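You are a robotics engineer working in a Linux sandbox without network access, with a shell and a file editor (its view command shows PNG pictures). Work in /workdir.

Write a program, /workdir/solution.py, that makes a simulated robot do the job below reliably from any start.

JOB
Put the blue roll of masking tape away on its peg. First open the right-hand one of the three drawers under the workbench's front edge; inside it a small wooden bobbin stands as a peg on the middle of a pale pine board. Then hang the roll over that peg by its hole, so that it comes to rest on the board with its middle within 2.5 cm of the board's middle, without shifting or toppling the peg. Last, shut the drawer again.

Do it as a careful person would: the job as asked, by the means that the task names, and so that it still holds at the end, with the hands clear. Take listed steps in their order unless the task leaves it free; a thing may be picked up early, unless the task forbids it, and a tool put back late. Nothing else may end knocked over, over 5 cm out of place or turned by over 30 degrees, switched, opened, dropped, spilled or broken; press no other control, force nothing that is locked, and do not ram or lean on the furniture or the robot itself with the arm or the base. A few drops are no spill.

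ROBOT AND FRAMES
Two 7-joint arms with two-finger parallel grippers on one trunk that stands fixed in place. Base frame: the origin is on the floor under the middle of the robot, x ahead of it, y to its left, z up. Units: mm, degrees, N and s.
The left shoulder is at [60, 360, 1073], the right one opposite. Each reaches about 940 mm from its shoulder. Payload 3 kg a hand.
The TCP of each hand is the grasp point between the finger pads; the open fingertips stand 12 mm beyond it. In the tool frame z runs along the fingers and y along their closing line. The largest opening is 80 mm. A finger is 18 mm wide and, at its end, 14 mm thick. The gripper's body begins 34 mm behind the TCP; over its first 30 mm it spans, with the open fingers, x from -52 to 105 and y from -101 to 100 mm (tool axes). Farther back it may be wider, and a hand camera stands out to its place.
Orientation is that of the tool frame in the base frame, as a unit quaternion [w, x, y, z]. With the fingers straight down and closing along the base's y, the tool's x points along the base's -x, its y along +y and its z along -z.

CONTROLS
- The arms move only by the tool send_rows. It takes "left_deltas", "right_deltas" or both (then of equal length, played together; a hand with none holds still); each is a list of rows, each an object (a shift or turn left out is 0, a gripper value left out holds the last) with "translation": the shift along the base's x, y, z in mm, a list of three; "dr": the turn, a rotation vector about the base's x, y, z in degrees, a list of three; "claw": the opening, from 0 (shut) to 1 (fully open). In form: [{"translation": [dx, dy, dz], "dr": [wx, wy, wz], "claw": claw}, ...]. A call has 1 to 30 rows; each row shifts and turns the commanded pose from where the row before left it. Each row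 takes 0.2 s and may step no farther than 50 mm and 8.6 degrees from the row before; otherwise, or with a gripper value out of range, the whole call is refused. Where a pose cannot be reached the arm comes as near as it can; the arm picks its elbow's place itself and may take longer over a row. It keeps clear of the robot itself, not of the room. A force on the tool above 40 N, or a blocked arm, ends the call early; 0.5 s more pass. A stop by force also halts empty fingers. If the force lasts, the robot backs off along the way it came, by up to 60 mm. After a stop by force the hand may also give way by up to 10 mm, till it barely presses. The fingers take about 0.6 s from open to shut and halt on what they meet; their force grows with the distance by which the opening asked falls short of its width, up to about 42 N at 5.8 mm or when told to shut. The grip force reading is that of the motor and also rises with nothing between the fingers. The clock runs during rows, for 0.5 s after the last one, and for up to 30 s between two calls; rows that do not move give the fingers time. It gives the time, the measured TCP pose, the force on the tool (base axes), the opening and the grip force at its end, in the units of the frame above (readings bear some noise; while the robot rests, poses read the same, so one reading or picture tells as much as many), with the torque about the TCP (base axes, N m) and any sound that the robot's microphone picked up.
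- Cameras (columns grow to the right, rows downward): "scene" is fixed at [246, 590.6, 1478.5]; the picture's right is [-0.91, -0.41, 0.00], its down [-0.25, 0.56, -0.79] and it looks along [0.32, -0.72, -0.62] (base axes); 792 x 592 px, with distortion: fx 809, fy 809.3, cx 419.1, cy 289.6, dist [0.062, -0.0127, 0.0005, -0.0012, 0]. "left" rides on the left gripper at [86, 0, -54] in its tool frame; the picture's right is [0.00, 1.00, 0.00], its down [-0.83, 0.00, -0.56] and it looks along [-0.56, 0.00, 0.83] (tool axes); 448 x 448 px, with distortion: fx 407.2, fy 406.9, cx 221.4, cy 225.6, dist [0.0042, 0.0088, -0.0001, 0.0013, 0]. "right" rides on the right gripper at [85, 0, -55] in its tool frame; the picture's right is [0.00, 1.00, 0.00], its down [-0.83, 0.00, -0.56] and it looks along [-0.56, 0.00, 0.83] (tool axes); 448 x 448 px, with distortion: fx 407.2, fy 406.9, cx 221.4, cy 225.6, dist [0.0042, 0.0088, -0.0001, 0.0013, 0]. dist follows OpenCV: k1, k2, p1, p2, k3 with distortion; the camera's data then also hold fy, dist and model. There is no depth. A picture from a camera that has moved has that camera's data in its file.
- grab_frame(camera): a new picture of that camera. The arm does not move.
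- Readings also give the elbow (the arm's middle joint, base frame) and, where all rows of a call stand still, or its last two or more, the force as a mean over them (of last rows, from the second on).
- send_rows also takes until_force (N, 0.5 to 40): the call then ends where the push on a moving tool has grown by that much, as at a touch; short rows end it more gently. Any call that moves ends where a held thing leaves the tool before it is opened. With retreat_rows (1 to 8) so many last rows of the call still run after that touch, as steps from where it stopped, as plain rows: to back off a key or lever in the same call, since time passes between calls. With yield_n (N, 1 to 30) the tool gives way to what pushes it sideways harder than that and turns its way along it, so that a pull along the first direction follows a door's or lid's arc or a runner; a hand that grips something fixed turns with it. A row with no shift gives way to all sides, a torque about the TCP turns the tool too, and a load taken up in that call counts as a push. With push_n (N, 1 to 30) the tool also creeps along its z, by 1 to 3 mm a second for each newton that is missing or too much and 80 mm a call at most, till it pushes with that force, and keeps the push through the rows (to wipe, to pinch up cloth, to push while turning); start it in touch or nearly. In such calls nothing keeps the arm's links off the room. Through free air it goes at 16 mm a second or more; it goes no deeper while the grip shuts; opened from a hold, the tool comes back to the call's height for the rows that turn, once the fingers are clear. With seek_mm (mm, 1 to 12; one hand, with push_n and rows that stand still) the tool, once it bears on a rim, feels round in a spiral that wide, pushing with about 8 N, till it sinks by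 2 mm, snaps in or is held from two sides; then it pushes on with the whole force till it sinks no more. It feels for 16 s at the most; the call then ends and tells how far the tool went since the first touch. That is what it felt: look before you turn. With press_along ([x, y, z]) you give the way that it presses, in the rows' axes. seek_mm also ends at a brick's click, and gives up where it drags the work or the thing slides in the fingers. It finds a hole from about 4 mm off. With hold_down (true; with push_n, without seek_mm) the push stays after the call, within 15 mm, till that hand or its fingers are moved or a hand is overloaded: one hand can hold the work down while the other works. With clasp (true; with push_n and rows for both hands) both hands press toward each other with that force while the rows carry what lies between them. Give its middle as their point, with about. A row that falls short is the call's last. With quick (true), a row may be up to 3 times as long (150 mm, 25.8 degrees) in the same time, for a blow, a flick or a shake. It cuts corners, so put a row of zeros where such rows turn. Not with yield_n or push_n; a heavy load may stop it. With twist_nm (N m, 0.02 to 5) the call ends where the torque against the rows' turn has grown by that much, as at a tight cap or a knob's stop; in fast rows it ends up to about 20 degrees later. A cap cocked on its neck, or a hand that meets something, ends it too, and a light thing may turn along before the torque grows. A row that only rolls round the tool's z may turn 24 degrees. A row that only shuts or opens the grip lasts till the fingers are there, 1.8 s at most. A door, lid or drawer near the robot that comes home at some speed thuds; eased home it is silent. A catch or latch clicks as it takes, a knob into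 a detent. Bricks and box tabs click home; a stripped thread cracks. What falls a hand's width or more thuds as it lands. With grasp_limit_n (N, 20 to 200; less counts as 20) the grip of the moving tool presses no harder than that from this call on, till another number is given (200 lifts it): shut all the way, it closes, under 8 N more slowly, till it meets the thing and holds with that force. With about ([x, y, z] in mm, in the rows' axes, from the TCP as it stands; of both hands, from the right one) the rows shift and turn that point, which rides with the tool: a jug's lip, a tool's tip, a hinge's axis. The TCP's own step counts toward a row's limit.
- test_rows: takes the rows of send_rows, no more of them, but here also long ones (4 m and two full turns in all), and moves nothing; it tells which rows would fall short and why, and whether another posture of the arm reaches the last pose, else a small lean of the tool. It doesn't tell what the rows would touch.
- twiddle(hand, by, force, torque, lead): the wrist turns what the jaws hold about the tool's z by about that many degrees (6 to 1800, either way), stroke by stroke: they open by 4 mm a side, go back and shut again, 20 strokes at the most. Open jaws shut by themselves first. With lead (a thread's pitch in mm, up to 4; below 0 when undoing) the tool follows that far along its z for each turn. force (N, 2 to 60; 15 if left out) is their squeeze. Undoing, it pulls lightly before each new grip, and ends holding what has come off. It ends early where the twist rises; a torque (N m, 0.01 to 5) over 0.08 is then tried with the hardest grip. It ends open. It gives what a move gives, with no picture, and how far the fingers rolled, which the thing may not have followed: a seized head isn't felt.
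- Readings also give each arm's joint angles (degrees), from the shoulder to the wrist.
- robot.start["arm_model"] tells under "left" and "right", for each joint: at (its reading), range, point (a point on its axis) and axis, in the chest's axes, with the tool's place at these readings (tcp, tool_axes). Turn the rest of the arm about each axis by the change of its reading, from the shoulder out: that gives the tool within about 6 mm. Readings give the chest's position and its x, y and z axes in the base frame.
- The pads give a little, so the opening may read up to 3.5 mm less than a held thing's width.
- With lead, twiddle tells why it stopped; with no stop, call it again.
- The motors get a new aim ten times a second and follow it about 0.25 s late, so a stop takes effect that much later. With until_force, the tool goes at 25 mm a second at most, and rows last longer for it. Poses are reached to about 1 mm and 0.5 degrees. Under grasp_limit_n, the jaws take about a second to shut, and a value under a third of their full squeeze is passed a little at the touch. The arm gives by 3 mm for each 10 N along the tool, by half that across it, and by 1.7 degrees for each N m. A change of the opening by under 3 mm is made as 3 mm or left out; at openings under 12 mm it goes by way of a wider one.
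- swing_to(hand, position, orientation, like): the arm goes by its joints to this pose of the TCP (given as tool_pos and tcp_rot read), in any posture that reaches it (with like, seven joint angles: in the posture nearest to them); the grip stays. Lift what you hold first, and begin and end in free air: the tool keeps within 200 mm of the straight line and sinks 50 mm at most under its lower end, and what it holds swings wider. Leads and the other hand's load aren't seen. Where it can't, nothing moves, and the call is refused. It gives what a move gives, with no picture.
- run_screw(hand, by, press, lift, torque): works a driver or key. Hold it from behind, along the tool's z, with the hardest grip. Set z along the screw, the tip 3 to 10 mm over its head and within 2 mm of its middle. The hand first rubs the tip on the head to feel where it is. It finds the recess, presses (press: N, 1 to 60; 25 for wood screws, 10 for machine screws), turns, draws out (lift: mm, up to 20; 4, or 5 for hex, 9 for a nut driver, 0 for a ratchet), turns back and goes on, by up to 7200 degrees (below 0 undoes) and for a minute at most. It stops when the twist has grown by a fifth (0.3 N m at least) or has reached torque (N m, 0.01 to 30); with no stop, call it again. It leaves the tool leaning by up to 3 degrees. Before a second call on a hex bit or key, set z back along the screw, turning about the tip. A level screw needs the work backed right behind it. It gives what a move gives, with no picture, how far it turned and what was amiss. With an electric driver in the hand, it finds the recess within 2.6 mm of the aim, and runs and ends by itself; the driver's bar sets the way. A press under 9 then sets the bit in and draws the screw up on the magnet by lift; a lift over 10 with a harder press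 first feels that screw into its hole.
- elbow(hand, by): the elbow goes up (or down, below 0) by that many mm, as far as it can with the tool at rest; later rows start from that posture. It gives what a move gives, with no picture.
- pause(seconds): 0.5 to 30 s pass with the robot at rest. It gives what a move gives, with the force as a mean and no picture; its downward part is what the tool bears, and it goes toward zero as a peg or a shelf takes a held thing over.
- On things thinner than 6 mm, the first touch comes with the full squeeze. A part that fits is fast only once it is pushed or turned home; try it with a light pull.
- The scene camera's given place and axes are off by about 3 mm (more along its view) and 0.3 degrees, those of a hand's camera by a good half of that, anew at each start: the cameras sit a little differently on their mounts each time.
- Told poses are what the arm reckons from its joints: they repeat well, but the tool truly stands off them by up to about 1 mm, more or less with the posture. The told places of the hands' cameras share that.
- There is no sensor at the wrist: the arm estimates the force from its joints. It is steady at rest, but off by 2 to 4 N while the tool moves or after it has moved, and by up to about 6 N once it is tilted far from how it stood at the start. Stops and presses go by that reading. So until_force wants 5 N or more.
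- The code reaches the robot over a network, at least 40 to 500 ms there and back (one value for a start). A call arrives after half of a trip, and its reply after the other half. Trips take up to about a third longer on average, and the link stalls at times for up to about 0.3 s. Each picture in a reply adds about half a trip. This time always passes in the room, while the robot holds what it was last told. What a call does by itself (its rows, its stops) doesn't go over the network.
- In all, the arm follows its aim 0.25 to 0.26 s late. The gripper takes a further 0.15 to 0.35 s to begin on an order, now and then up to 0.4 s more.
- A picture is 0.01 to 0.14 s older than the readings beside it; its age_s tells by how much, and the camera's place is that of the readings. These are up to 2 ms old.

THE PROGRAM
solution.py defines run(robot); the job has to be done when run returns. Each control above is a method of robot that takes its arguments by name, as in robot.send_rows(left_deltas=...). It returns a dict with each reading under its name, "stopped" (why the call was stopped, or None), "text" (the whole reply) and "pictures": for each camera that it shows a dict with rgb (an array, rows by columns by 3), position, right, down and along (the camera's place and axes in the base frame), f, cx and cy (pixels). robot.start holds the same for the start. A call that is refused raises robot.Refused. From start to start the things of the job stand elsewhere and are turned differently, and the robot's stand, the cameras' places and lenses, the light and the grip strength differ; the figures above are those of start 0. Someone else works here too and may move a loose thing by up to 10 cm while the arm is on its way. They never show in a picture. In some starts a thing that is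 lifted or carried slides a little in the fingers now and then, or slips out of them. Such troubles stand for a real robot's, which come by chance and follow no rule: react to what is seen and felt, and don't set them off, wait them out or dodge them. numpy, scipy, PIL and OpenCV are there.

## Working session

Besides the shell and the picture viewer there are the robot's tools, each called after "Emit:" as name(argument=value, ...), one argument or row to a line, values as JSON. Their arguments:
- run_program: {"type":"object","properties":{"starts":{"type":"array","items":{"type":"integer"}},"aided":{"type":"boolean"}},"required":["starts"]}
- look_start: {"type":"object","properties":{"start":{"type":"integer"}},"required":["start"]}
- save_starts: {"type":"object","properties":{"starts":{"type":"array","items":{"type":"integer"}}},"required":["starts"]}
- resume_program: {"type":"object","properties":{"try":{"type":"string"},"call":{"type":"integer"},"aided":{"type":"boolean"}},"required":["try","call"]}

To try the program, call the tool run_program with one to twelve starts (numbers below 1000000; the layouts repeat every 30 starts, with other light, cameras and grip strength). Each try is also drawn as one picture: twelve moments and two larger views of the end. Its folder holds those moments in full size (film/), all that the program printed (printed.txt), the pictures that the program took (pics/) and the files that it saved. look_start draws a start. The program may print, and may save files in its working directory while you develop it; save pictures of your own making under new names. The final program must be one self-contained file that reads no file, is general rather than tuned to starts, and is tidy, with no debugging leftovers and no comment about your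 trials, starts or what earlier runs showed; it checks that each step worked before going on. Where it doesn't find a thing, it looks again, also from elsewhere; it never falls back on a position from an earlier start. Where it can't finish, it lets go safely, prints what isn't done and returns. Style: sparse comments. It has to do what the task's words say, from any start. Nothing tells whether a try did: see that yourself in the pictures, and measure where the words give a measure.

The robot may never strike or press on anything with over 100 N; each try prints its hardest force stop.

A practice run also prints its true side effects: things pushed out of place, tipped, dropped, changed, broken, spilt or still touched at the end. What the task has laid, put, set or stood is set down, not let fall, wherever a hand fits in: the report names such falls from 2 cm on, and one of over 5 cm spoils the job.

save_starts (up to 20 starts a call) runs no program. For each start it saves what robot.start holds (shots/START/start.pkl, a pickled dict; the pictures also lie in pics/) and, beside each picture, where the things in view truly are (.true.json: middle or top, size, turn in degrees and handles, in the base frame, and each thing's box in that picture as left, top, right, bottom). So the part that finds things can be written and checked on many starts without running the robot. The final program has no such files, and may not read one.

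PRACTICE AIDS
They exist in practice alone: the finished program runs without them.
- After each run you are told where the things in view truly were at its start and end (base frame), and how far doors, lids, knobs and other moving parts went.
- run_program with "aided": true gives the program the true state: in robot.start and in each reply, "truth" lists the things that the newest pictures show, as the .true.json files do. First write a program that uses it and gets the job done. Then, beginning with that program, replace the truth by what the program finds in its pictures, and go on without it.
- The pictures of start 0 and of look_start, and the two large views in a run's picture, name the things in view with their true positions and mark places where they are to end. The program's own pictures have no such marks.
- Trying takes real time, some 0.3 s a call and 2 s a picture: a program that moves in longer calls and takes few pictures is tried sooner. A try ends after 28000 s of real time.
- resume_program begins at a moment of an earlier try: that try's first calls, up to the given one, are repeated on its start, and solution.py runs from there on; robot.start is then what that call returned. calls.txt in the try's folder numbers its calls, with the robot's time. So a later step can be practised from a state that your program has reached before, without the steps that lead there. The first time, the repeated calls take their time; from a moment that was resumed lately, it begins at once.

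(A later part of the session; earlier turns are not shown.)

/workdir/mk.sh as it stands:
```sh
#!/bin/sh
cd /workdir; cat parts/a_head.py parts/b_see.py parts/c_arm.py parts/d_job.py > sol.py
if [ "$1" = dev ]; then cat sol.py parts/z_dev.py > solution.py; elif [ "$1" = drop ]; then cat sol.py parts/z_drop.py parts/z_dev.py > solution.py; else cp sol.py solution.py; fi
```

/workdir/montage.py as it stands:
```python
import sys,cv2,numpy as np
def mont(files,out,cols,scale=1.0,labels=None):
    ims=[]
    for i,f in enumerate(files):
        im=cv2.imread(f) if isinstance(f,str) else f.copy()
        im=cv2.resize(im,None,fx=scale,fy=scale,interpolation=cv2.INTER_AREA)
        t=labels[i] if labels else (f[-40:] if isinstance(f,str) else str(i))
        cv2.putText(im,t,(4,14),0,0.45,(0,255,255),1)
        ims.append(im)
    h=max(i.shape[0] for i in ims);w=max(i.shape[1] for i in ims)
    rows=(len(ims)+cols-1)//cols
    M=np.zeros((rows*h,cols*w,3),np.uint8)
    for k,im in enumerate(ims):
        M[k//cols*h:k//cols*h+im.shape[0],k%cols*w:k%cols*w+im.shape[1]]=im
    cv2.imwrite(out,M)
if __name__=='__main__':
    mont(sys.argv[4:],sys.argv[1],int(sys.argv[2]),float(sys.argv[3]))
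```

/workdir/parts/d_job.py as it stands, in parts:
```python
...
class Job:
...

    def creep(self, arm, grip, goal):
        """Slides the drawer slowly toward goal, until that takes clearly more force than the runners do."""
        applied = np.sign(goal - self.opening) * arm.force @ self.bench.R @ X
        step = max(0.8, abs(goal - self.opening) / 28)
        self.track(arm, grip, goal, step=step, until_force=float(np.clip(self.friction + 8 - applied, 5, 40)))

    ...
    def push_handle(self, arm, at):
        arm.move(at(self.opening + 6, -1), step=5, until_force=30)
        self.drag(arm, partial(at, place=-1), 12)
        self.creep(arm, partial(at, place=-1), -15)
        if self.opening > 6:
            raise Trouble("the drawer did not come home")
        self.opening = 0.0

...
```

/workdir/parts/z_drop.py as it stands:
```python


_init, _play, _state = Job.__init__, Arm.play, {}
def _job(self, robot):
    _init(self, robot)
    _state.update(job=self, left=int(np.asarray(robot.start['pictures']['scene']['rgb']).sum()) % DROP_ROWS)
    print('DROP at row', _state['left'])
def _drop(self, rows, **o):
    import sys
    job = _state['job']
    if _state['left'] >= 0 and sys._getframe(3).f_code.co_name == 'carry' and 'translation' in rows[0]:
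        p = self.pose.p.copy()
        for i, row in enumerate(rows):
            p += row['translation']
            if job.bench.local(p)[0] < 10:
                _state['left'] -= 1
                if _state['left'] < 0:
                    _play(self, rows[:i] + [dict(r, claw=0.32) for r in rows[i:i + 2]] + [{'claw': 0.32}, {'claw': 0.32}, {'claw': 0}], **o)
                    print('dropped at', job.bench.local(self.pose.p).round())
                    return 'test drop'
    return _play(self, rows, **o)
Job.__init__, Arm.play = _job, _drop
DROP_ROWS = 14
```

Emit:
run_program(
  starts=[31,47,0,73,56,59],
  aided=true,
)

```text
start 31: the program ran to its end; ended at 292 s after 141 calls; force stops 0; side effects: none; picture: runs/016_start31/film.png
truly, at the start (base frame, mm): right bench drawer middle [780.0, 41.0, 711.0], slid to 0.0 (shut 0.0, open 359.0); masking tape middle [735.0, -73.0, 871.0], turned -99.0 degrees; walnut peg middle [883.0, 358.0, 909.0], slid to 0.0 (shut 0.0, open 22.0); brass screw middle [931.0, 236.0, 914.0], turned to 0.0 degrees (shut 0.0, open 2160.0); second brass screw middle [932.0, 172.0, 914.0], turned to 0.0 degrees (shut 0.0, open 2160.0); screw thread middle [931.0, 236.0, 906.0], slid to 0.0 (shut 0.0, open 12.0); second screw thread middle [932.0, 172.0, 906.0], slid to 0.0 (shut 0.0, open 12.0); brass hinge leaf middle [935.0, 204.0, 903.0], turned -89.0 degrees; hinge board middle [932.0, 204.0, 879.0], turned -89.0 degrees; oak frame rail middle [882.0, 413.0, 879.0], turned -89.0 degrees
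truly, at the end (base frame, mm): right bench drawer middle [780.0, 41.0, 711.0], slid to -0.0 (shut 0.0, open 359.0); masking tape middle [819.0, -60.0, 712.0], turned -107.0 degrees; pine shelf blank middle [819.0, -68.0, 687.0], turned 1.0 degrees; beech bobbin middle [819.0, -68.0, 718.0], turned -89.0 degrees
truly, parts that move: right bench drawer slides from 0 (shut) to 359 (open) mm: 0 at the start, 0 to 358.8 on the way, -0 at the end; walnut peg slides from 0 (shut) to 22 (open) mm: 0 at the start, 0 to 0 on the way, 0 at the end; brass screw turns from 0 (shut) to 2160 (open) degrees: 0 at the start, 0 to 0 on the way, 0 at the end; second brass screw turns from 0 (shut) to 2160 (open) degrees: 0 at the start, 0 to 0 on the way, 0 at the end; screw thread slides from 0 (shut) to 12 (open) mm: 0 at the start, 0 to 0 on the way, 0 at the end; second screw thread slides from 0 (shut) to 12 (open) mm: 0 at the start, 0 to 0 on the way, 0 at the end
Looking for the roll again: the left arm did not get through (stopped in row 9 (left hand): the held thing left the tool).
The roll hangs on its peg and the drawer is shut.

start 47: the program ran to its end; ended at 228 s after 113 calls; force stops 0; side effects: none; picture: runs/016_start47/film.png
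truly, at the start (base frame, mm): right bench drawer middle [874.0, 36.0, 720.0], slid to 0.0 (shut 0.0, open 359.0); masking tape middle [845.0, 183.0, 880.0], turned -70.0 degrees
truly, at the end (base frame, mm): right bench drawer middle [874.0, 36.0, 720.0], slid to -0.0 (shut 0.0, open 359.0); masking tape middle [895.0, -64.0, 721.0], turned -60.0 degrees; pine shelf blank middle [895.0, -74.0, 696.0], turned 2.0 degrees; beech bobbin middle [895.0, -74.0, 726.0], turned -88.0 degrees
truly, parts that move: right bench drawer slides from 0 (shut) to 359 (open) mm: 0 at the start, 0 to 357 on the way, -0 at the end; second screw thread slides from 0 (shut) to 12 (open) mm: 0 at the start, 0 to 0 on the way, 0 at the end; second brass screw turns from 0 (shut) to 2160 (open) degrees: 0 at the start, 0 to 0 on the way, 0 at the end; screw thread slides from 0 (shut) to 12 (open) mm: 0 at the start, 0 to 0 on the way, 0 at the end; middle bench drawer slides from 0 (shut) to 359 (open) mm: 0 at the start, 0 to 0 on the way, 0 at the end; walnut peg slides from 0 (shut) to 22 (open) mm: 0 at the start, 0 to 0 on the way, 0 at the end; brass screw turns from 0 (shut) to 2160 (open) degrees: 0 at the start, 0 to 0 on the way, 0 at the end
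The roll hangs on its peg and the drawer is shut.

start 0: the program ran to its end; ended at 191 s after 110 calls; force stops 0; side effects: none; picture: runs/016_start0/film.png
truly, at the start (base frame, mm): right bench drawer middle [752.0, -130.0, 711.0], slid to 0.0 (shut 0.0, open 359.0); masking tape middle [723.0, -2.0, 871.0], turned -172.0 degrees; walnut peg middle [843.0, 191.0, 909.0], slid to 0.0 (shut 0.0, open 22.0); brass screw middle [895.0, 71.0, 914.0], turned to 0.0 degrees (shut 0.0, open 2160.0); screw thread middle [895.0, 71.0, 906.0], slid to 0.0 (shut 0.0, open 12.0); oak frame rail middle [840.0, 246.0, 879.0], turned -87.0 degrees; second brass screw middle [899.0, 7.0, 914.0], turned to 0.0 degrees (shut 0.0, open 2160.0); brass hinge leaf middle [901.0, 39.0, 903.0], turned -87.0 degrees; second screw thread middle [899.0, 7.0, 906.0], slid to 0.0 (shut 0.0, open 12.0); hinge board middle [897.0, 39.0, 879.0], turned -87.0 degrees; oak stile middle [893.0, 194.0, 879.0], turned -87.0 degrees
truly, at the end (base frame, mm): right bench drawer middle [752.0, -130.0, 711.0], slid to -0.0 (shut 0.0, open 359.0)
truly, parts that move: right bench drawer slides from 0 (shut) to 359 (open) mm: 0 at the start, 0 to 349.5 on the way, -0 at the end; walnut peg slides from 0 (shut) to 22 (open) mm: 0 at the start, 0 to 0 on the way, 0 at the end; brass screw turns from 0 (shut) to 2160 (open) degrees: 0 at the start, 0 to 0 on the way, 0 at the end; screw thread slides from 0 (shut) to 12 (open) mm: 0 at the start, 0 to 0 on the way, 0 at the end; second brass screw turns from 0 (shut) to 2160 (open) degrees: 0 at the start, 0 to 0 on the way, 0 at the end; second screw thread slides from 0 (shut) to 12 (open) mm: 0 at the start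, 0 to 0 on the way, 0 at the end
The roll hangs on its peg and the drawer is shut.

start 73: the program ran to its end; ended at 212 s after 114 calls; force stops 0; side effects: none; picture: runs/016_start73/film.png
truly, at the start (base frame, mm): right bench drawer middle [981.0, 241.0, 715.0], slid to 0.0 (shut 0.0, open 359.0); masking tape middle [922.0, 314.0, 875.0], turned -86.0 degrees
truly, at the end (base frame, mm): right bench drawer middle [981.0, 241.0, 715.0], slid to -0.0 (shut 0.0, open 359.0); masking tape middle [1066.0, 143.0, 716.0], turned -117.0 degrees; pine shelf blank middle [1063.0, 135.0, 691.0], turned 3.0 degrees; beech bobbin middle [1063.0, 135.0, 722.0], turned -87.0 degrees
truly, parts that move: right bench drawer slides from 0 (shut) to 359 (open) mm: 0 at the start, 0 to 357.7 on the way, -0 at the end; second screw thread slides from 0 (shut) to 12 (open) mm: 0 at the start, 0 to 0 on the way, 0 at the end; second brass screw turns from 0 (shut) to 2160 (open) degrees: 0 at the start, 0 to 0 on the way, 0 at the end; screw thread slides from 0 (shut) to 12 (open) mm: 0 at the start, 0 to 0 on the way, 0 at the end; brass screw turns from 0 (shut) to 2160 (open) degrees: 0 at the start, 0 to 0 on the way, 0 at the end; walnut peg slides from 0 (shut) to 22 (open) mm: 0 at the start, 0 to 0 on the way, 0 at the end
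The roll hangs on its peg and the drawer is shut.

start 56: the program ran to its end; ended at 230 s after 111 calls; force stops 0; side effects: none; picture: runs/016_start56/film.png
truly, at the start (base frame, mm): right bench drawer middle [821.0, -144.0, 706.0], slid to 0.0 (shut 0.0, open 359.0); masking tape middle [686.0, -200.0, 866.0], turned -123.0 degrees; pencilled beech rail middle [767.0, -476.0, 866.0], turned -45.0 degrees; cherry panel middle [895.0, -322.0, 862.0], turned -130.0 degrees
truly, at the end (base frame, mm): right bench drawer middle [821.0, -144.0, 706.0], slid to -0.0 (shut 0.0, open 359.0); masking tape middle [842.0, -304.0, 707.0], turned -114.0 degrees; pine shelf blank middle [841.0, -313.0, 682.0], turned -43.0 degrees; beech bobbin middle [841.0, -313.0, 712.0], turned -133.0 degrees
truly, parts that move: right bench drawer slides from 0 (shut) to 359 (open) mm: 0 at the start, 0 to 358.8 on the way, -0 at the end; second brass screw turns from 0 (shut) to 2160 (open) degrees: 0 at the start, 0 to 0 on the way, 0 at the end; brass screw turns from 0 (shut) to 2160 (open) degrees: 0 at the start, 0 to 0 on the way, 0 at the end; second screw thread slides from 0 (shut) to 12 (open) mm: 0 at the start, 0 to 0 on the way, 0 at the end; screw thread slides from 0 (shut) to 12 (open) mm: 0 at the start, 0 to 0 on the way, 0 at the end
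The roll hangs on its peg and the drawer is shut.

start 59: the program ran to its end; ended at 245 s after 112 calls; force stops 0; side effects: none; picture: runs/016_start59/film.png
truly, at the start (base frame, mm): right bench drawer middle [966.0, -76.0, 711.0], slid to 0.0 (shut 0.0, open 359.0); masking tape middle [776.0, -102.0, 871.0], turned 155.0 degrees
truly, at the end (base frame, mm): right bench drawer middle [966.0, -76.0, 711.0], slid to -0.0 (shut 0.0, open 359.0); masking tape middle [971.0, -209.0, 712.0], turned 109.0 degrees; pine shelf blank middle [964.0, -215.0, 687.0], turned -38.0 degrees; beech bobbin middle [964.0, -215.0, 717.0], turned -128.0 degrees
truly, parts that move: right bench drawer slides from 0 (shut) to 359 (open) mm: 0 at the start, 0 to 358.8 on the way, -0 at the end; second screw thread slides from 0 (shut) to 12 (open) mm: 0 at the start, 0 to 0 on the way, 0 at the end; second brass screw turns from 0 (shut) to 2160 (open) degrees: 0 at the start, 0 to 0 on the way, 0 at the end; screw thread slides from 0 (shut) to 12 (open) mm: 0 at the start, 0 to 0 on the way, 0 at the end; brass screw turns from 0 (shut) to 2160 (open) degrees: 0 at the start, 0 to 0 on the way, 0 at the end
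The roll hangs on its peg and the drawer is shut.
```

```bash
cd /workdir; for s in 31 73; do echo == $s; grep "handle\|track\|wall\|check_opening \|find_opening" runs/016_start$s/moves.txt | grep -v "begin\|park" | sed 's/ q \[[^]]*\]//' | cut -c1-125; done; grep -o -i "[^ ]* [^ ]* thud.*\|sound.*" runs/016*/moves.txt | cut -c1-200; grep -h "picture.*hang_roll [lr]" runs/016_start0/moves.txt
```

```text
== 31
21.6 right jaws<slide_by_handle [ 474.8   34.5 1048.7] F [-1.9  1.2  0.2] w 52.0 
23.3 right slide_by_handle<slide_to [475.   35.  929.9] F [-2.   2.   0.4] w 52.0 
30.2 right slide_by_handle<slide_to [475.1  34.8 781.8] F [-1.6  1.3 -1.2] w 52.0 
35.6 right slide_by_handle<slide_to [533.1  35.7 720.3] F [-3.8  1.5  0. ] w 52.0 
36.7 right jaws<close_on_handle [532.9  35.8 720.1] F [-3.8  1.7 -0.1] w 52.0 
39.0 right close_on_handle<pull_handle [561.9  36.7 721.9] F [-2.9  0.9 -0.2] w 52.0 
40.6 right jaws<close_on_handle [561.7  36.8 722. ] F [-2.9  1.  -0.1] w 32.0 
41.9 right jaws<close_on_handle [561.7  36.8 722. ] F [-2.8  1.1 -0.2] w 24.0 
43.2 right jaws<close_on_handle [561.7  36.8 722. ] F [-2.9  1.  -0.1] w 18.0 
44.7 right jaws<close_on_handle [561.7  36.8 722. ] F [-2.8  1.  -0.1] w 13.0 
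46.8 right jaws<close_on_handle [561.6  36.6 720.9] F [-1.8 -0.8 -3.2] w 9.9 
49.2 right jaws<close_on_handle [561.4  36.8 719.8] F [-1.9  1.5  0. ] w 19.9 
50.9 right close_on_handle<pull_handle [578.5  37.4 722.9] F [-2.8  1.6 -0.7] w 19.9 
52.4 right jaws<close_on_handle [578.3  37.7 723.1] F [-2.7  1.7 -0.6] w 0.0 
54.7 right track<drag [522.9  35.9 717.1] F [11.6  2.  -0.2] w 0.0 
57.1 right track<drag [456.8  34.3 714. ] F [12.8  2.4 -3.7] w 0.0 
59.2 right track<drag [397.3  32.8 714. ] F [14.   0.4 -5.4] w 0.0 
60.4 right ease<slide_by_handle [396.   33.7 712.5] F [ 3.4 -0.9 -1.7] w 0.0 
62.4 right jaws<slide_by_handle [395.8  34.1 712.3] F [-2.1  0.5 -0.8] w 20.0 
64.5 right slide_by_handle<slide_to [361.   32.  739.1] F [-0.2  0.9 -0.2] w 20.0 
67.3 right slide_by_handle<slide_to [ 362.    31.9 1047.9] F [-1.4  0.6 -0.7] w 20.0 
76.4 left jaws<slide_by_wall [ 437.9  -66.4 1047.9] F [-0.5 -0.3  0.3] w 60.0 
79.0 left slide_by_wall<slide_to [437.  -66.1 813.8] F [-0.9 -0.4 -0.9] w 60.0 
81.6 left slide_by_wall<slide_to [438.5 -66.  774.2] F [-0.9  0.   0.2] w 60.0 
83.9 left jaws<slide_by_wall [435.7 -66.  774.3] F [-8.1  3.9  0.9] w 22.0 
86.0 left track<drag [389.1 -67.2 774.3] F [15.2 -1.9  0.5] w 22.0 
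88.3 left track<drag [322.3 -68.7 774.3] F [14.   2.9  2.1] w 22.0 
90.4 left track<drag [264.3 -69.9 774.4] F [12.6  7.3  3.5] w 22.0 
94.0 left track<creep [255.  -70.3 774.2] F [15.8  9.   5.6] w 22.0 
95.1 left ease<slide_by_wall [255.  -70.3 774.2] F [12.3  1.6  0.4] w 22.0 
97.0 left jaws<slide_by_wall [255.1 -70.3 774.2] F [-1.4 -0.6  0.4] w 60.0 
99.6 left slide_by_wall<slide_to [ 248.8  -71.3 1047.6] F [-0.9  1.3  2.3] w 60.0 
   picture 3 check_opening right tape [735.0, -73.0, 871.0] 0 drawer 358.8 peg [460.0, -76.0, 718.0]
   find_opening 359.26032241441544 (0.1 s)
231.5 right jaws<slide_by_wall [ 249.2  128.8 1047.5] F [-0.3 -1.9  0.4] w 60.0 
233.8 right slide_by_wall<slide_to [249.8 128.6 813.9] F [-0.4 -1.7  0.9] w 60.0 
236.6 right slide_by_wall<slide_to [250.4 129.3 774.1] F [-0.1 -1.7 -0.4] w 60.0 
238.9 right jaws<slide_by_wall [250.4 129.3 774.3] F [-0.2 -1.9 -0.4] w 22.0 
241.2 right track<drag [304.  130.4 774.3] F [-16.1  -3.7   0.9] w 22.1 
243.6 right track<drag [371.9 132.  774.3] F [-16.2  -7.    3.9] w 22.1 
246.0 right track<drag [433.5 133.6 773.9] F [-16.2  -9.7   8.3] w 22.0 
247.1 right ease<slide_by_wall [433.5 133.7 773.9] F [-6.5 -2.6 -0.3] w 22.0 
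249.3 right jaws<slide_by_wall [433.5 133.7 773.9] F [-0.8 -1.8 -0.2] w 60.0 
251.9 right slide_by_wall<slide_to [ 437.6  132.7 1049.6] F [ 0.3 -1.7  0.5] w 60.0 
257.2 right jaws<slide_by_handle [ 363.6   31.8 1047.7] F [-1.5  0.7 -0.4] w 0.0 
258.9 right slide_by_handle<slide_to [362.9  32.  928. ] F [-2.4  0.6  0.4] w 0.0 
265.9 right slide_by_handle<slide_to [363.6  31.9 777.8] F [-1.9  1.6  0.2] w 0.0 
268.7 right slide_by_handle<slide_to [363.7  31.9 737.8] F [-1.7  1.2  0.1] w 0.0 
270.1 right push_handle<slide_by_handle [368.3  32.  730.9] F [-1.6  1.3  0.2] w 0.0 
272.4 right track<drag [421.4  33.2 731.4] F [-19.   -3.9   6.1] w 0.0 
274.7 right track<drag [484.6  34.8 730.9] F [-18.3  -4.1   9.1] w 0.0 
276.8 right track<drag [536.3  38.1 723.6] F [-17.5  -0.4   8.9] w 0.0 
281.9 right track<creep [550.   37.3 722.3] F [-4.4  0.2 -0.2] w 0.0 stopped in row 21 (right hand): the force on the tool ch
284.6 right slide_by_handle<slide_to [477.4  34.2 735.5] F [-1.3  1.7 -0.4] w 0.0 
287.2 right slide_by_handle<slide_to [ 478.    35.5 1048. ] F [-2.1  1.1 -0.7] w 0.0 
   picture 24 check_opening right tape [819.0, -60.0, 712.0] 0 drawer -0.0 peg [819.0, -68.0, 718.0]
   find_opening -0.9950821271730462 (0.1 s)
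== 73
22.7 left jaws<slide_by_handle [ 674.4  218.  1052.2] F [-1.7 -0.9  0.5] w 52.0 
24.1 left slide_by_handle<slide_to [675.3 218.6 932.7] F [-2.3 -2.6  2.6] w 52.0 
30.8 left slide_by_handle<slide_to [675.2 219.1 785. ] F [-0.3 -0.8  1.1] w 52.0 
35.6 left slide_by_handle<slide_to [731.2 222.6 726.7] F [-3.4 -3.1  2.5] w 52.0 
36.4 left jaws<close_on_handle [731.  222.4 726.7] F [-3.5 -3.6  1.9] w 52.0 
38.7 left close_on_handle<pull_handle [766.5 225.  725.1] F [-2.4 -2.   3. ] w 52.0 
39.9 left jaws<close_on_handle [767.  224.1 725.4] F [-1.9 -2.7  2.6] w 32.0 
41.1 left jaws<close_on_handle [767.  224.1 725.5] F [-1.9 -2.7  2.6] w 23.9 
42.3 left jaws<close_on_handle [767.  224.1 725.5] F [-1.8 -2.7  2.6] w 18.0 
43.2 left jaws<close_on_handle [767.  224.1 725.5] F [-1.9 -2.7  2.7] w 13.0 
44.4 left jaws<close_on_handle [767.  224.1 725.2] F [-1.7 -2.6  2.8] w 9.9 
45.4 left jaws<close_on_handle [767.1 224.1 725.3] F [-1.7 -2.4  2.8] w 20.0 
46.8 left close_on_handle<pull_handle [783.4 225.5 724.8] F [-3.9 -1.6  1.7] w 20.0 
48.0 left jaws<close_on_handle [783.5 225.5 724.8] F [-3.7 -1.6  1.7] w 0.0 
49.9 left track<drag [726.4 222.4 721.5] F [ 9.3 -2.9 -0.6] w 0.0 
52.1 left track<drag [661.3 218.2 716.2] F [ 9.2  0.2 -3.3] w 0.0 
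53.9 left track<drag [602.2 214.4 715.9] F [10.3  0.3 -4.5] w 0.0 
54.7 left ease<slide_by_handle [601.8 213.6 715.3] F [ 3.4  1.1 -1.6] w 0.0 
56.2 left jaws<slide_by_handle [599.9 213.1 713.4] F [-2.8 -0.8 -1.4] w 19.1 
58.2 left slide_by_handle<slide_to [561.8 211.  747.5] F [ 0.7 -1.  -0.3] w 20.0 
60.6 left slide_by_handle<slide_to [ 560.6  211.2 1051.9] F [-0.9 -1.5  0.3] w 20.0 
69.2 right jaws<slide_by_wall [ 643.2  116.  1051.6] F [-1.3  0.1  0.2] w 59.9 
71.9 right slide_by_wall<slide_to [644.4 115.7 819.1] F [ 0.2 -0.3  0.7] w 59.9 
75.0 right slide_by_wall<slide_to [644.  116.3 777.8] F [-0.8 -0.4  1.5] w 59.9 
77.0 right jaws<slide_by_wall [643.2 116.5 777.9] F [-2.5 -2.   2.3] w 22.0 
78.8 right track<drag [591.2 113.2 777.9] F [12.   6.3 -0.2] w 22.0 
80.7 right track<drag [528.9 109.6 777.9] F [9.5 6.9 0.2] w 22.0 
82.5 right track<drag [471.1 106.2 778.1] F [10.2  5.5 -0.2] w 22.0 
85.7 right track<creep [461.4 105.5 778.2] F [11.2  9.6 -0.1] w 22.0 
86.5 right ease<slide_by_wall [461.4 105.5 778.2] F [6.7 4.4 1.3] w 22.0 
88.0 right jaws<slide_by_wall [461.4 105.5 778.2] F [-0.6 -0.2  1.4] w 59.9 
90.2 right slide_by_wall<slide_to [ 458.3  105.1 1053. ] F [-0.4 -0.2 -1.4] w 59.9 
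   picture 3 check_opening right tape [922.0, 314.0, 875.0] 0 drawer 357.7 peg None
   find_opening 354.97089881760314 (0.1 s)
151.7 right jaws<slide_by_wall [ 461.6  104.5 1051.6] F [-0.8 -0.5  0.9] w 59.9 
153.7 right slide_by_wall<slide_to [461.4 104.9 819. ] F [-1.1 -0.2  1.7] w 59.9 
156.1 right slide_by_wall<slide_to [461.2 104.8 778.9] F [-1.8 -0.8  0.8] w 59.9 
158.2 right jaws<slide_by_wall [461.2 104.9 778.9] F [-0.9 -0.4 -0.4] w 22.0 
160.2 right track<drag [518.3 108.4 778.7] F [-13.   -4.3   6.9] w 22.0 
162.2 right track<drag [584.8 112.3 778.7] F [-11.8  -6.2   7.9] w 22.0 
164.2 right track<drag [645.2 115.7 778.5] F [-12.6  -8.2   6.8] w 22.1 
164.9 right ease<slide_by_wall [645.2 115.7 778.5] F [-5.5 -3.1  1.5] w 22.0 
166.5 right jaws<slide_by_wall [645.2 115.7 778.5] F [-0.8 -1.7  0.7] w 59.9 
168.7 right slide_by_wall<slide_to [ 646.3  115.1 1052.2] F [-0.5  0.  -0.5] w 59.9 
177.7 left jaws<slide_by_handle [ 562.2  211.3 1052. ] F [-1.4 -1.5  0.7] w 0.0 
179.0 left slide_by_handle<slide_to [562.6 211.1 932.6] F [-2.7 -1.5  2.3] w 0.0 
185.6 left slide_by_handle<slide_to [562.6 211.6 785.5] F [-1.  -1.3  0.4] w 0.0 
188.0 left slide_by_handle<slide_to [562.3 211.4 746.3] F [-2.2 -1.5  1.3] w 0.0 
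189.2 left push_handle<slide_by_handle [570.  211.7 736.4] F [-1.3 -3.5  0.6] w 0.0 
191.2 left track<drag [625.1 215.3 736.7] F [-13.8   0.9   7. ] w 0.0 
192.9 left track<drag [685.1 218.8 736.4] F [-14.7  -1.4  10. ] w 0.0 
194.7 left track<drag [736.4 221.2 727.9] F [-15.5  -1.9   9.4] w 0.0 
198.7 left track<creep [749.  222.9 726.8] F [-8.2 -6.1  4. ] w 0.0 stopped in row 17 (left hand): the force on the tool chan
201.1 left slide_by_handle<slide_to [677.  219.4 742.7] F [ 0.9 -0.5  0.3] w 0.0 
203.6 left slide_by_handle<slide_to [ 675.2  218.8 1053.2] F [-1.6 -0.8  1.1] w 0.0 
   picture 16 check_opening right tape [1066.0, 143.0, 716.0] 0 drawer -0.0 peg [1063.0, 135.0, 722.0]
   find_opening -4.306309151825057 (0.1 s)
runs/016_start0/moves.txt:asked heard: thud stopped in row 19 (left hand): the force on the tool changed by as much as was asked; the commanded pose now lies on the row's line, as far along as the too
runs/016_start56/moves.txt:asked heard: thud stopped in row 21 (right hand): the force on the tool changed by as much as was asked; the commanded pose now lies on the row's line, as far along as the t
   picture 15 hang_roll left tape [472.0, -250.0, 712.0] 0 drawer 349.5 peg [470.0, -257.0, 718.0]
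```

```bash
cd /workdir; python3 - <<'E'
def sub(f,a,b):
    s=open(f).read(); assert s.count(a)==1,(a,s.count(a)); open(f,'w').write(s.replace(a,b))
J='parts/d_job.py'
sub(J,'''    def creep(self, arm, grip, goal):
        """Slides the drawer slowly toward goal, until that takes clearly more force than the runners do."""''','''    def creep(self, arm, grip, goal, extra=8.0):
        """Slides the drawer slowly toward goal, until that takes extra newtons more than the runners do."""''')
sub(J,"self.friction + 8 - applied","self.friction + extra - applied")
sub(J,"""        self.creep(arm, partial(at, place=-1), -15)
""","""        for extra in (8, 12):
            self.creep(arm, partial(at, place=-1), -15, extra)
""")
E
./mk.sh; awk 'length>120' solution.py; wc -l solution.py; python3 - <<'E'
import ast,re
s=open('/workdir/solution.py').read();t=ast.parse(s)
names=set()
for n in ast.walk(t):
    if isinstance(n,(ast.FunctionDef,ast.ClassDef)): names.add(n.name)
    if isinstance(n,ast.Name) and isinstance(n.ctx,ast.Store): names.add(n.id)
    if isinstance(n,ast.alias): names.add(n.asname or n.name)
    if isinstance(n,ast.Attribute) and isinstance(n.ctx,ast.Store): names.add(n.attr)
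    if isinstance(n,ast.arg): names.add(n.arg)
print([n for n in names if len(re.findall(r'\b'+re.escape(n)+r'\b',s))<2])
E
grep -n "#" solution.py; grep -n "truth\|open(\|pickle" solution.py
```

```text
1124 solution.py
['__matmul__', 'run', '__call__']
17:# Sizes of the furniture and the things, in the bench and drawer frames.
28:# In the tool frame: the middle of the square finger pads, and half their side.
31:# In the base frame: the robot's stand, the left hand when parked, and the heights between which the top is looked for.
41:# Geometry
117:# Pictures
191:# Edge models: each row holds a point, the step to the next, and an offset sideways to the line of sight.
419:# Arms
421:# The gripper's body, the box at its back, the camera and the wrist as spheres in the tool frame.
585:# The job
610:    # Planning and getting about
699:    # Finding things
772:    # The drawer: by its handle while that is far enough from the robot, else by its front wall
831:        # The felt height of the bar corrects the bench frame along the cameras' line of sight.
920:    # The roll: held by its wall on the side that faces the drawer's middle
```

Emit:
run_program(
  starts=[120,121,122,123,124,125,126,127,128,129,130,131],
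)

```text
start 120: the program ran to its end; ended at 242 s after 116 calls; force stops 0; side effects: none; picture: runs/017_start120/film.png
truly, at the start (base frame, mm): right bench drawer middle [799.0, -77.0, 719.0], slid to 0.0 (shut 0.0, open 359.0); masking tape middle [769.0, 50.0, 880.0], turned -172.0 degrees; walnut peg middle [890.0, 244.0, 918.0], slid to 0.0 (shut 0.0, open 22.0); brass screw middle [942.0, 124.0, 922.0], turned to 0.0 degrees (shut 0.0, open 2160.0); screw thread middle [942.0, 124.0, 915.0], slid to 0.0 (shut 0.0, open 12.0); second brass screw middle [946.0, 60.0, 922.0], turned to 0.0 degrees (shut 0.0, open 2160.0); second screw thread middle [946.0, 60.0, 915.0], slid to 0.0 (shut 0.0, open 12.0); brass hinge leaf middle [948.0, 92.0, 911.0], turned -87.0 degrees; oak frame rail middle [887.0, 299.0, 887.0], turned -87.0 degrees; hinge board middle [944.0, 92.0, 887.0], turned -87.0 degrees
truly, at the end (base frame, mm): right bench drawer middle [799.0, -77.0, 719.0], slid to -0.0 (shut 0.0, open 359.0); masking tape middle [867.0, -175.0, 721.0], turned -166.0 degrees; pine shelf blank middle [866.0, -183.0, 696.0], turned 3.0 degrees; beech bobbin middle [866.0, -183.0, 726.0], turned -87.0 degrees
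truly, parts that move: right bench drawer slides from 0 (shut) to 359 (open) mm: 0 at the start, 0 to 356.4 on the way, -0 at the end; walnut peg slides from 0 (shut) to 22 (open) mm: 0 at the start, 0 to 0 on the way, 0 at the end; brass screw turns from 0 (shut) to 2160 (open) degrees: 0 at the start, 0 to 0 on the way, 0 at the end; screw thread slides from 0 (shut) to 12 (open) mm: 0 at the start, 0 to 0 on the way, 0 at the end; second brass screw turns from 0 (shut) to 2160 (open) degrees: 0 at the start, 0 to 0 on the way, 0 at the end; second screw thread slides from 0 (shut) to 12 (open) mm: 0 at the start, 0 to 0 on the way, 0 at the end; second wire nail slides from 0 (shut) to 22 (open) mm: 0 at the start, 0 to 0 on the way, 0 at the end
The roll hangs on its peg and the drawer is shut.

start 121: the program ran to its end; ended at 233 s after 115 calls; force stops 0; side effects: none; picture: runs/017_start121/film.png
truly, at the start (base frame, mm): right bench drawer middle [780.0, 41.0, 719.0], slid to 0.0 (shut 0.0, open 359.0); masking tape middle [735.0, -73.0, 879.0], turned -99.0 degrees; walnut peg middle [883.0, 359.0, 917.0], slid to 0.0 (shut 0.0, open 22.0)
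truly, at the end (base frame, mm): right bench drawer middle [780.0, 41.0, 719.0], slid to -0.0 (shut 0.0, open 359.0); masking tape middle [822.0, -59.0, 720.0], turned -110.0 degrees; pine shelf blank middle [819.0, -68.0, 695.0], turned 1.0 degrees; beech bobbin middle [819.0, -68.0, 725.0], turned -89.0 degrees
truly, parts that move: right bench drawer slides from 0 (shut) to 359 (open) mm: 0 at the start, 0 to 357.5 on the way, -0 at the end; walnut peg slides from 0 (shut) to 22 (open) mm: 0 at the start, 0 to 0 on the way, 0 at the end; second screw thread slides from 0 (shut) to 12 (open) mm: 0 at the start, 0 to 0 on the way, 0 at the end; second brass screw turns from 0 (shut) to 2160 (open) degrees: 0 at the start, 0 to 0 on the way, 0 at the end; screw thread slides from 0 (shut) to 12 (open) mm: 0 at the start, 0 to 0 on the way, 0 at the end; brass screw turns from 0 (shut) to 2160 (open) degrees: 0 at the start, 0 to 0 on the way, 0 at the end
The roll hangs on its peg and the drawer is shut.

start 122: the program ran to its end; ended at 205 s after 112 calls; force stops 0; side effects: none; picture: runs/017_start122/film.png
truly, at the start (base frame, mm): right bench drawer middle [778.0, 106.0, 706.0], slid to 0.0 (shut 0.0, open 359.0); masking tape middle [706.0, 70.0, 866.0], turned 141.0 degrees; walnut peg middle [882.0, 423.0, 904.0], slid to 0.0 (shut 0.0, open 22.0); second brass screw middle [931.0, 237.0, 909.0], turned to 0.0 degrees (shut 0.0, open 2160.0); brass screw middle [929.0, 301.0, 909.0], turned to 0.0 degrees (shut 0.0, open 2160.0); second screw thread middle [931.0, 237.0, 901.0], slid to 0.0 (shut 0.0, open 12.0); screw thread middle [929.0, 301.0, 901.0], slid to 0.0 (shut 0.0, open 12.0); brass hinge leaf middle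 [934.0, 269.0, 898.0], turned -89.0 degrees; hinge board middle [930.0, 269.0, 874.0], turned -89.0 degrees
truly, at the end (base frame, mm): right bench drawer middle [778.0, 106.0, 706.0], slid to -0.0 (shut 0.0, open 359.0); masking tape middle [811.0, 4.0, 707.0], turned 140.0 degrees; pine shelf blank middle [811.0, -4.0, 682.0], turned 1.0 degrees
truly, parts that move: right bench drawer slides from 0 (shut) to 359 (open) mm: 0 at the start, 0 to 358.8 on the way, -0 at the end; walnut peg slides from 0 (shut) to 22 (open) mm: 0 at the start, 0 to 0 on the way, 0 at the end; second brass screw turns from 0 (shut) to 2160 (open) degrees: 0 at the start, 0 to 0 on the way, 0 at the end; brass screw turns from 0 (shut) to 2160 (open) degrees: 0 at the start, 0 to 0 on the way, 0 at the end; second screw thread slides from 0 (shut) to 12 (open) mm: 0 at the start, 0 to 0 on the way, 0 at the end; screw thread slides from 0 (shut) to 12 (open) mm: 0 at the start, 0 to 0 on the way, 0 at the end
The roll hangs on its peg and the drawer is shut.

start 123: the program ran to its end; ended at 224 s after 111 calls; force stops 1, the hardest at 40 N; side effects: none; picture: runs/017_start123/film.png
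truly, at the start (base frame, mm): right bench drawer middle [844.0, 26.0, 713.0], slid to 0.0 (shut 0.0, open 359.0); masking tape middle [786.0, 271.0, 873.0], turned 11.0 degrees
truly, at the end (base frame, mm): right bench drawer middle [844.0, 26.0, 713.0], slid to -0.0 (shut 0.0, open 359.0); masking tape middle [908.0, -79.0, 714.0], turned -4.0 degrees; pine shelf blank middle [907.0, -88.0, 689.0], turned -4.0 degrees; beech bobbin middle [907.0, -88.0, 719.0], turned -94.0 degrees
truly, parts that move: right bench drawer slides from 0 (shut) to 359 (open) mm: 0 at the start, 0 to 358.8 on the way, -0 at the end; second screw thread slides from 0 (shut) to 12 (open) mm: 0 at the start, 0 to 0 on the way, 0 at the end; second brass screw turns from 0 (shut) to 2160 (open) degrees: 0 at the start, 0 to 0 on the way, 0 at the end; screw thread slides from 0 (shut) to 12 (open) mm: 0 at the start, 0 to 0 on the way, 0 at the end; brass screw turns from 0 (shut) to 2160 (open) degrees: 0 at the start, 0 to 0 on the way, 0 at the end; walnut peg slides from 0 (shut) to 22 (open) mm: 0 at the start, 0 to 0 on the way, 0 at the end; middle bench drawer slides from 0 (shut) to 359 (open) mm: 0 at the start, 0 to 0 on the way, 0 at the end
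The roll hangs on its peg and the drawer is shut.

start 124: the program ran to its end; ended at 257 s after 116 calls; force stops 0; side effects: none; picture: runs/017_start124/film.png
truly, at the start (base frame, mm): right bench drawer middle [943.0, -60.0, 721.0], slid to 0.0 (shut 0.0, open 359.0); masking tape middle [865.0, -5.0, 881.0], turned -57.0 degrees
truly, at the end (base frame, mm): right bench drawer middle [943.0, -60.0, 721.0], slid to -0.0 (shut 0.0, open 359.0); masking tape middle [1048.0, -161.0, 722.0], turned -60.0 degrees; pine shelf blank middle [1048.0, -170.0, 697.0], turned 0.0 degrees; beech bobbin middle [1048.0, -170.0, 728.0], turned -90.0 degrees
truly, parts that move: right bench drawer slides from 0 (shut) to 359 (open) mm: 0 at the start, 0 to 358.6 on the way, -0 at the end; second screw thread slides from 0 (shut) to 12 (open) mm: 0 at the start, 0 to 0 on the way, 0 at the end; second brass screw turns from 0 (shut) to 2160 (open) degrees: 0 at the start, 0 to 0 on the way, 0 at the end; screw thread slides from 0 (shut) to 12 (open) mm: 0 at the start, 0 to 0 on the way, 0 at the end; brass screw turns from 0 (shut) to 2160 (open) degrees: 0 at the start, 0 to 0 on the way, 0 at the end; walnut peg slides from 0 (shut) to 22 (open) mm: 0 at the start, 0 to 0 on the way, 0 at the end
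The roll hangs on its peg and the drawer is shut.

start 125: the program ran to its end; ended at 234 s after 112 calls; force stops 0; side effects: none; picture: runs/017_start125/film.png
truly, at the start (base frame, mm): right bench drawer middle [838.0, -45.0, 708.0], slid to 0.0 (shut 0.0, open 359.0); masking tape middle [658.0, -205.0, 868.0], turned 158.0 degrees; walnut peg middle [980.0, 257.0, 906.0], slid to 0.0 (shut 0.0, open 22.0); brass screw middle [1012.0, 130.0, 911.0], turned to 0.0 degrees (shut 0.0, open 2160.0); screw thread middle [1012.0, 130.0, 903.0], slid to 0.0 (shut 0.0, open 12.0); second brass screw middle [1005.0, 66.0, 911.0], turned to 0.0 degrees (shut 0.0, open 2160.0); second screw thread middle [1005.0, 66.0, 903.0], slid to 0.0 (shut 0.0, open 12.0); oak frame rail middle [986.0, 312.0, 876.0], turned -96.0 degrees; brass hinge leaf middle [1012.0, 98.0, 900.0], turned -96.0 degrees; hinge board middle [1009.0, 98.0, 876.0], turned -96.0 degrees
truly, at the end (base frame, mm): right bench drawer middle [838.0, -45.0, 708.0], slid to -0.0 (shut 0.0, open 359.0); masking tape middle [814.0, -145.0, 709.0], turned 142.0 degrees; pine shelf blank middle [813.0, -153.0, 684.0], turned -6.0 degrees; beech bobbin middle [813.0, -153.0, 715.0], turned -96.0 degrees
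truly, parts that move: right bench drawer slides from 0 (shut) to 359 (open) mm: 0 at the start, 0 to 358.8 on the way, -0 at the end; walnut peg slides from 0 (shut) to 22 (open) mm: 0 at the start, 0 to 0 on the way, 0 at the end; brass screw turns from 0 (shut) to 2160 (open) degrees: 0 at the start, 0 to 0 on the way, 0 at the end; screw thread slides from 0 (shut) to 12 (open) mm: 0 at the start, 0 to 0 on the way, 0 at the end; second brass screw turns from 0 (shut) to 2160 (open) degrees: 0 at the start, 0 to 0 on the way, 0 at the end; second screw thread slides from 0 (shut) to 12 (open) mm: 0 at the start, 0 to 0 on the way, 0 at the end
The roll hangs on its peg and the drawer is shut.

start 126: the program ran to its end; ended at 215 s after 109 calls; force stops 0; side effects: none; picture: runs/017_start126/film.png
truly, at the start (base frame, mm): right bench drawer middle [776.0, 108.0, 703.0], slid to 0.0 (shut 0.0, open 359.0); masking tape middle [686.0, 342.0, 863.0], turned -26.0 degrees
truly, at the end (base frame, mm): right bench drawer middle [776.0, 108.0, 703.0], slid to -0.0 (shut 0.0, open 359.0); masking tape middle [891.0, 17.0, 704.0], turned -19.0 degrees; pine shelf blank middle [899.0, 10.0, 679.0], turned 6.0 degrees; beech bobbin middle [899.0, 10.0, 709.0], turned -84.0 degrees
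truly, parts that move: right bench drawer slides from 0 (shut) to 359 (open) mm: 0 at the start, 0 to 358.8 on the way, -0 at the end; second screw thread slides from 0 (shut) to 12 (open) mm: 0 at the start, 0 to 0 on the way, 0 at the end; second brass screw turns from 0 (shut) to 2160 (open) degrees: 0 at the start, 0 to 0 on the way, 0 at the end; screw thread slides from 0 (shut) to 12 (open) mm: 0 at the start, 0 to 0 on the way, 0 at the end; brass screw turns from 0 (shut) to 2160 (open) degrees: 0 at the start, 0 to 0 on the way, 0 at the end; middle bench drawer slides from 0 (shut) to 359 (open) mm: 0 at the start, 0 to 0 on the way, 0 at the end; walnut peg slides from 0 (shut) to 22 (open) mm: 0 at the start, 0 to 0 on the way, 0 at the end
The roll hangs on its peg and the drawer is shut.

start 127: the program ran to its end; ended at 190 s after 111 calls; force stops 0; side effects: none; picture: runs/017_start127/film.png
truly, at the start (base frame, mm): right bench drawer middle [859.0, 72.0, 719.0], slid to 0.0 (shut 0.0, open 359.0); masking tape middle [868.0, -94.0, 879.0], turned -105.0 degrees
truly, at the end (base frame, mm): right bench drawer middle [859.0, 72.0, 719.0], slid to -0.0 (shut 0.0, open 359.0); masking tape middle [887.0, -30.0, 720.0], turned -150.0 degrees; pine shelf blank middle [888.0, -39.0, 695.0], turned -1.0 degrees; beech bobbin middle [888.0, -39.0, 726.0], turned -91.0 degrees
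truly, parts that move: right bench drawer slides from 0 (shut) to 359 (open) mm: 0 at the start, 0 to 357.4 on the way, -0 at the end; second screw thread slides from 0 (shut) to 12 (open) mm: 0 at the start, 0 to 0 on the way, 0 at the end; second brass screw turns from 0 (shut) to 2160 (open) degrees: 0 at the start, 0 to 0 on the way, 0 at the end; screw thread slides from 0 (shut) to 12 (open) mm: 0 at the start, 0 to 0 on the way, 0 at the end
The roll hangs on its peg and the drawer is shut.

start 128: the program ran to its end; ended at 199 s after 109 calls; force stops 0; side effects: none; picture: runs/017_start128/film.png
truly, at the start (base frame, mm): right bench drawer middle [765.0, 97.0, 713.0], slid to 0.0 (shut 0.0, open 359.0); masking tape middle [783.0, -21.0, 873.0], turned 1.0 degrees; walnut peg middle [845.0, 422.0, 912.0], slid to 0.0 (shut 0.0, open 22.0); brass screw middle [902.0, 303.0, 916.0], turned to 0.0 degrees (shut 0.0, open 2160.0); screw thread middle [902.0, 303.0, 909.0], slid to 0.0 (shut 0.0, open 12.0); second brass screw middle [908.0, 240.0, 916.0], turned to 0.0 degrees (shut 0.0, open 2160.0); second screw thread middle [908.0, 240.0, 909.0], slid to 0.0 (shut 0.0, open 12.0); brass hinge leaf middle [908.0, 272.0, 905.0], turned -85.0 degrees; hinge board middle [905.0, 272.0, 881.0], turned -85.0 degrees; oak frame rail middle [840.0, 476.0, 881.0], turned -85.0 degrees
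truly, at the end (base frame, mm): right bench drawer middle [765.0, 97.0, 713.0], slid to -0.0 (shut 0.0, open 359.0); masking tape middle [851.0, 4.0, 714.0], turned -6.0 degrees; pine shelf blank middle [851.0, -5.0, 689.0], turned 5.0 degrees; beech bobbin middle [851.0, -5.0, 720.0], turned -85.0 degrees
truly, parts that move: right bench drawer slides from 0 (shut) to 359 (open) mm: 0 at the start, 0 to 358.4 on the way, -0 at the end; walnut peg slides from 0 (shut) to 22 (open) mm: 0 at the start, 0 to 0 on the way, 0 at the end; brass screw turns from 0 (shut) to 2160 (open) degrees: 0 at the start, 0 to 0 on the way, 0 at the end; screw thread slides from 0 (shut) to 12 (open) mm: 0 at the start, 0 to 0 on the way, 0 at the end; second brass screw turns from 0 (shut) to 2160 (open) degrees: 0 at the start, 0 to 0 on the way, 0 at the end; second screw thread slides from 0 (shut) to 12 (open) mm: 0 at the start, 0 to 0 on the way, 0 at the end
The roll hangs on its peg and the drawer is shut.

start 129: the program ran to its end; ended at 206 s after 114 calls; force stops 0; side effects: none; picture: runs/017_start129/film.png
truly, at the start (base frame, mm): right bench drawer middle [873.0, -34.0, 722.0], slid to 0.0 (shut 0.0, open 359.0); masking tape middle [711.0, -219.0, 882.0], turned 157.0 degrees; walnut peg middle [998.0, 276.0, 920.0], slid to 0.0 (shut 0.0, open 22.0); brass screw middle [1037.0, 151.0, 925.0], turned to 0.0 degrees (shut 0.0, open 2160.0); second brass screw middle [1034.0, 87.0, 925.0], turned to 0.0 degrees (shut 0.0, open 2160.0)
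truly, at the end (base frame, mm): right bench drawer middle [873.0, -34.0, 722.0], slid to -0.0 (shut 0.0, open 359.0); masking tape middle [999.0, -141.0, 723.0], turned 151.0 degrees; pine shelf blank middle [1007.0, -150.0, 698.0], turned -3.0 degrees; beech bobbin middle [1008.0, -150.0, 728.0], turned -93.0 degrees
truly, parts that move: right bench drawer slides from 0 (shut) to 359 (open) mm: 0 at the start, 0 to 358.8 on the way, -0 at the end; walnut peg slides from 0 (shut) to 22 (open) mm: 0 at the start, 0 to 0 on the way, 0 at the end; brass screw turns from 0 (shut) to 2160 (open) degrees: 0 at the start, 0 to 0 on the way, 0 at the end; second brass screw turns from 0 (shut) to 2160 (open) degrees: 0 at the start, 0 to 0 on the way, 0 at the end; second screw thread slides from 0 (shut) to 12 (open) mm: 0 at the start, 0 to 0 on the way, 0 at the end; screw thread slides from 0 (shut) to 12 (open) mm: 0 at the start, 0 to 0 on the way, 0 at the end
The roll hangs on its peg and the drawer is shut.

start 130: the program ran to its end; ended at 197 s after 112 calls; force stops 0; side effects: none; picture: runs/017_start130/film.png
truly, at the start (base frame, mm): right bench drawer middle [825.0, 35.0, 722.0], slid to 0.0 (shut 0.0, open 359.0); masking tape middle [753.0, 116.0, 882.0], turned -16.0 degrees
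truly, at the end (base frame, mm): right bench drawer middle [825.0, 35.0, 722.0], slid to -0.0 (shut 0.0, open 359.0); masking tape middle [927.0, -69.0, 723.0], turned -8.0 degrees; pine shelf blank middle [928.0, -78.0, 698.0], turned -2.0 degrees; beech bobbin middle [928.0, -78.0, 729.0], turned -92.0 degrees
truly, parts that move: right bench drawer slides from 0 (shut) to 359 (open) mm: 0 at the start, 0 to 358.8 on the way, -0 at the end; second screw thread slides from 0 (shut) to 12 (open) mm: 0 at the start, 0 to 0 on the way, 0 at the end; second brass screw turns from 0 (shut) to 2160 (open) degrees: 0 at the start, 0 to 0 on the way, 0 at the end; screw thread slides from 0 (shut) to 12 (open) mm: 0 at the start, 0 to 0 on the way, 0 at the end; brass screw turns from 0 (shut) to 2160 (open) degrees: 0 at the start, 0 to 0 on the way, 0 at the end; walnut peg slides from 0 (shut) to 22 (open) mm: 0 at the start, 0 to 0 on the way, 0 at the end
The roll hangs on its peg and the drawer is shut.

start 131: the program ran to its end; ended at 206 s after 112 calls; force stops 0; side effects: none; picture: runs/017_start131/film.png
truly, at the start (base frame, mm): right bench drawer middle [871.0, 22.0, 715.0], slid to 0.0 (shut 0.0, open 359.0); masking tape middle [755.0, 74.0, 875.0], turned 63.0 degrees
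truly, at the end (base frame, mm): right bench drawer middle [871.0, 22.0, 715.0], slid to -0.0 (shut 0.0, open 359.0); masking tape middle [983.0, -79.0, 716.0], turned 73.0 degrees; pine shelf blank middle [982.0, -88.0, 691.0], turned 0.0 degrees; beech bobbin middle [982.0, -88.0, 721.0], turned -90.0 degrees
truly, parts that move: right bench drawer slides from 0 (shut) to 359 (open) mm: 0 at the start, 0 to 357.7 on the way, -0 at the end; second screw thread slides from 0 (shut) to 12 (open) mm: 0 at the start, 0 to 0 on the way, 0 at the end; screw thread slides from 0 (shut) to 12 (open) mm: 0 at the start, 0 to 0 on the way, 0 at the end; second brass screw turns from 0 (shut) to 2160 (open) degrees: 0 at the start, 0 to 0 on the way, 0 at the end; brass screw turns from 0 (shut) to 2160 (open) degrees: 0 at the start, 0 to 0 on the way, 0 at the end
The roll hangs on its peg and the drawer is shut.
```

```bash
cd /workdir; grep -n -i -B3 -A2 "limit" runs/017_start123/calls.txt | cut -c1-200; sed -n 1,4p runs/017_start123/calls.txt | cut -c1-200; cat > endpics.py <<'E'
import glob,sys,cv2
from montage import mont
ims=[];lab=[]
for r in sorted(glob.glob(sys.argv[1])):
    P=sorted(glob.glob(r+'/pics/*.png'));ims.append(cv2.imread(P[-2]));lab.append(r.split('_')[-1])
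mont(ims,'v/a.png',4,0.7,lab)
E
python3 endpics.py 'runs/017*'
```

```text
1 2.3 s send_rows
2 4.7 s send_rows
3 5.0 s grab_frame
4 5.5 s grab_frame
```

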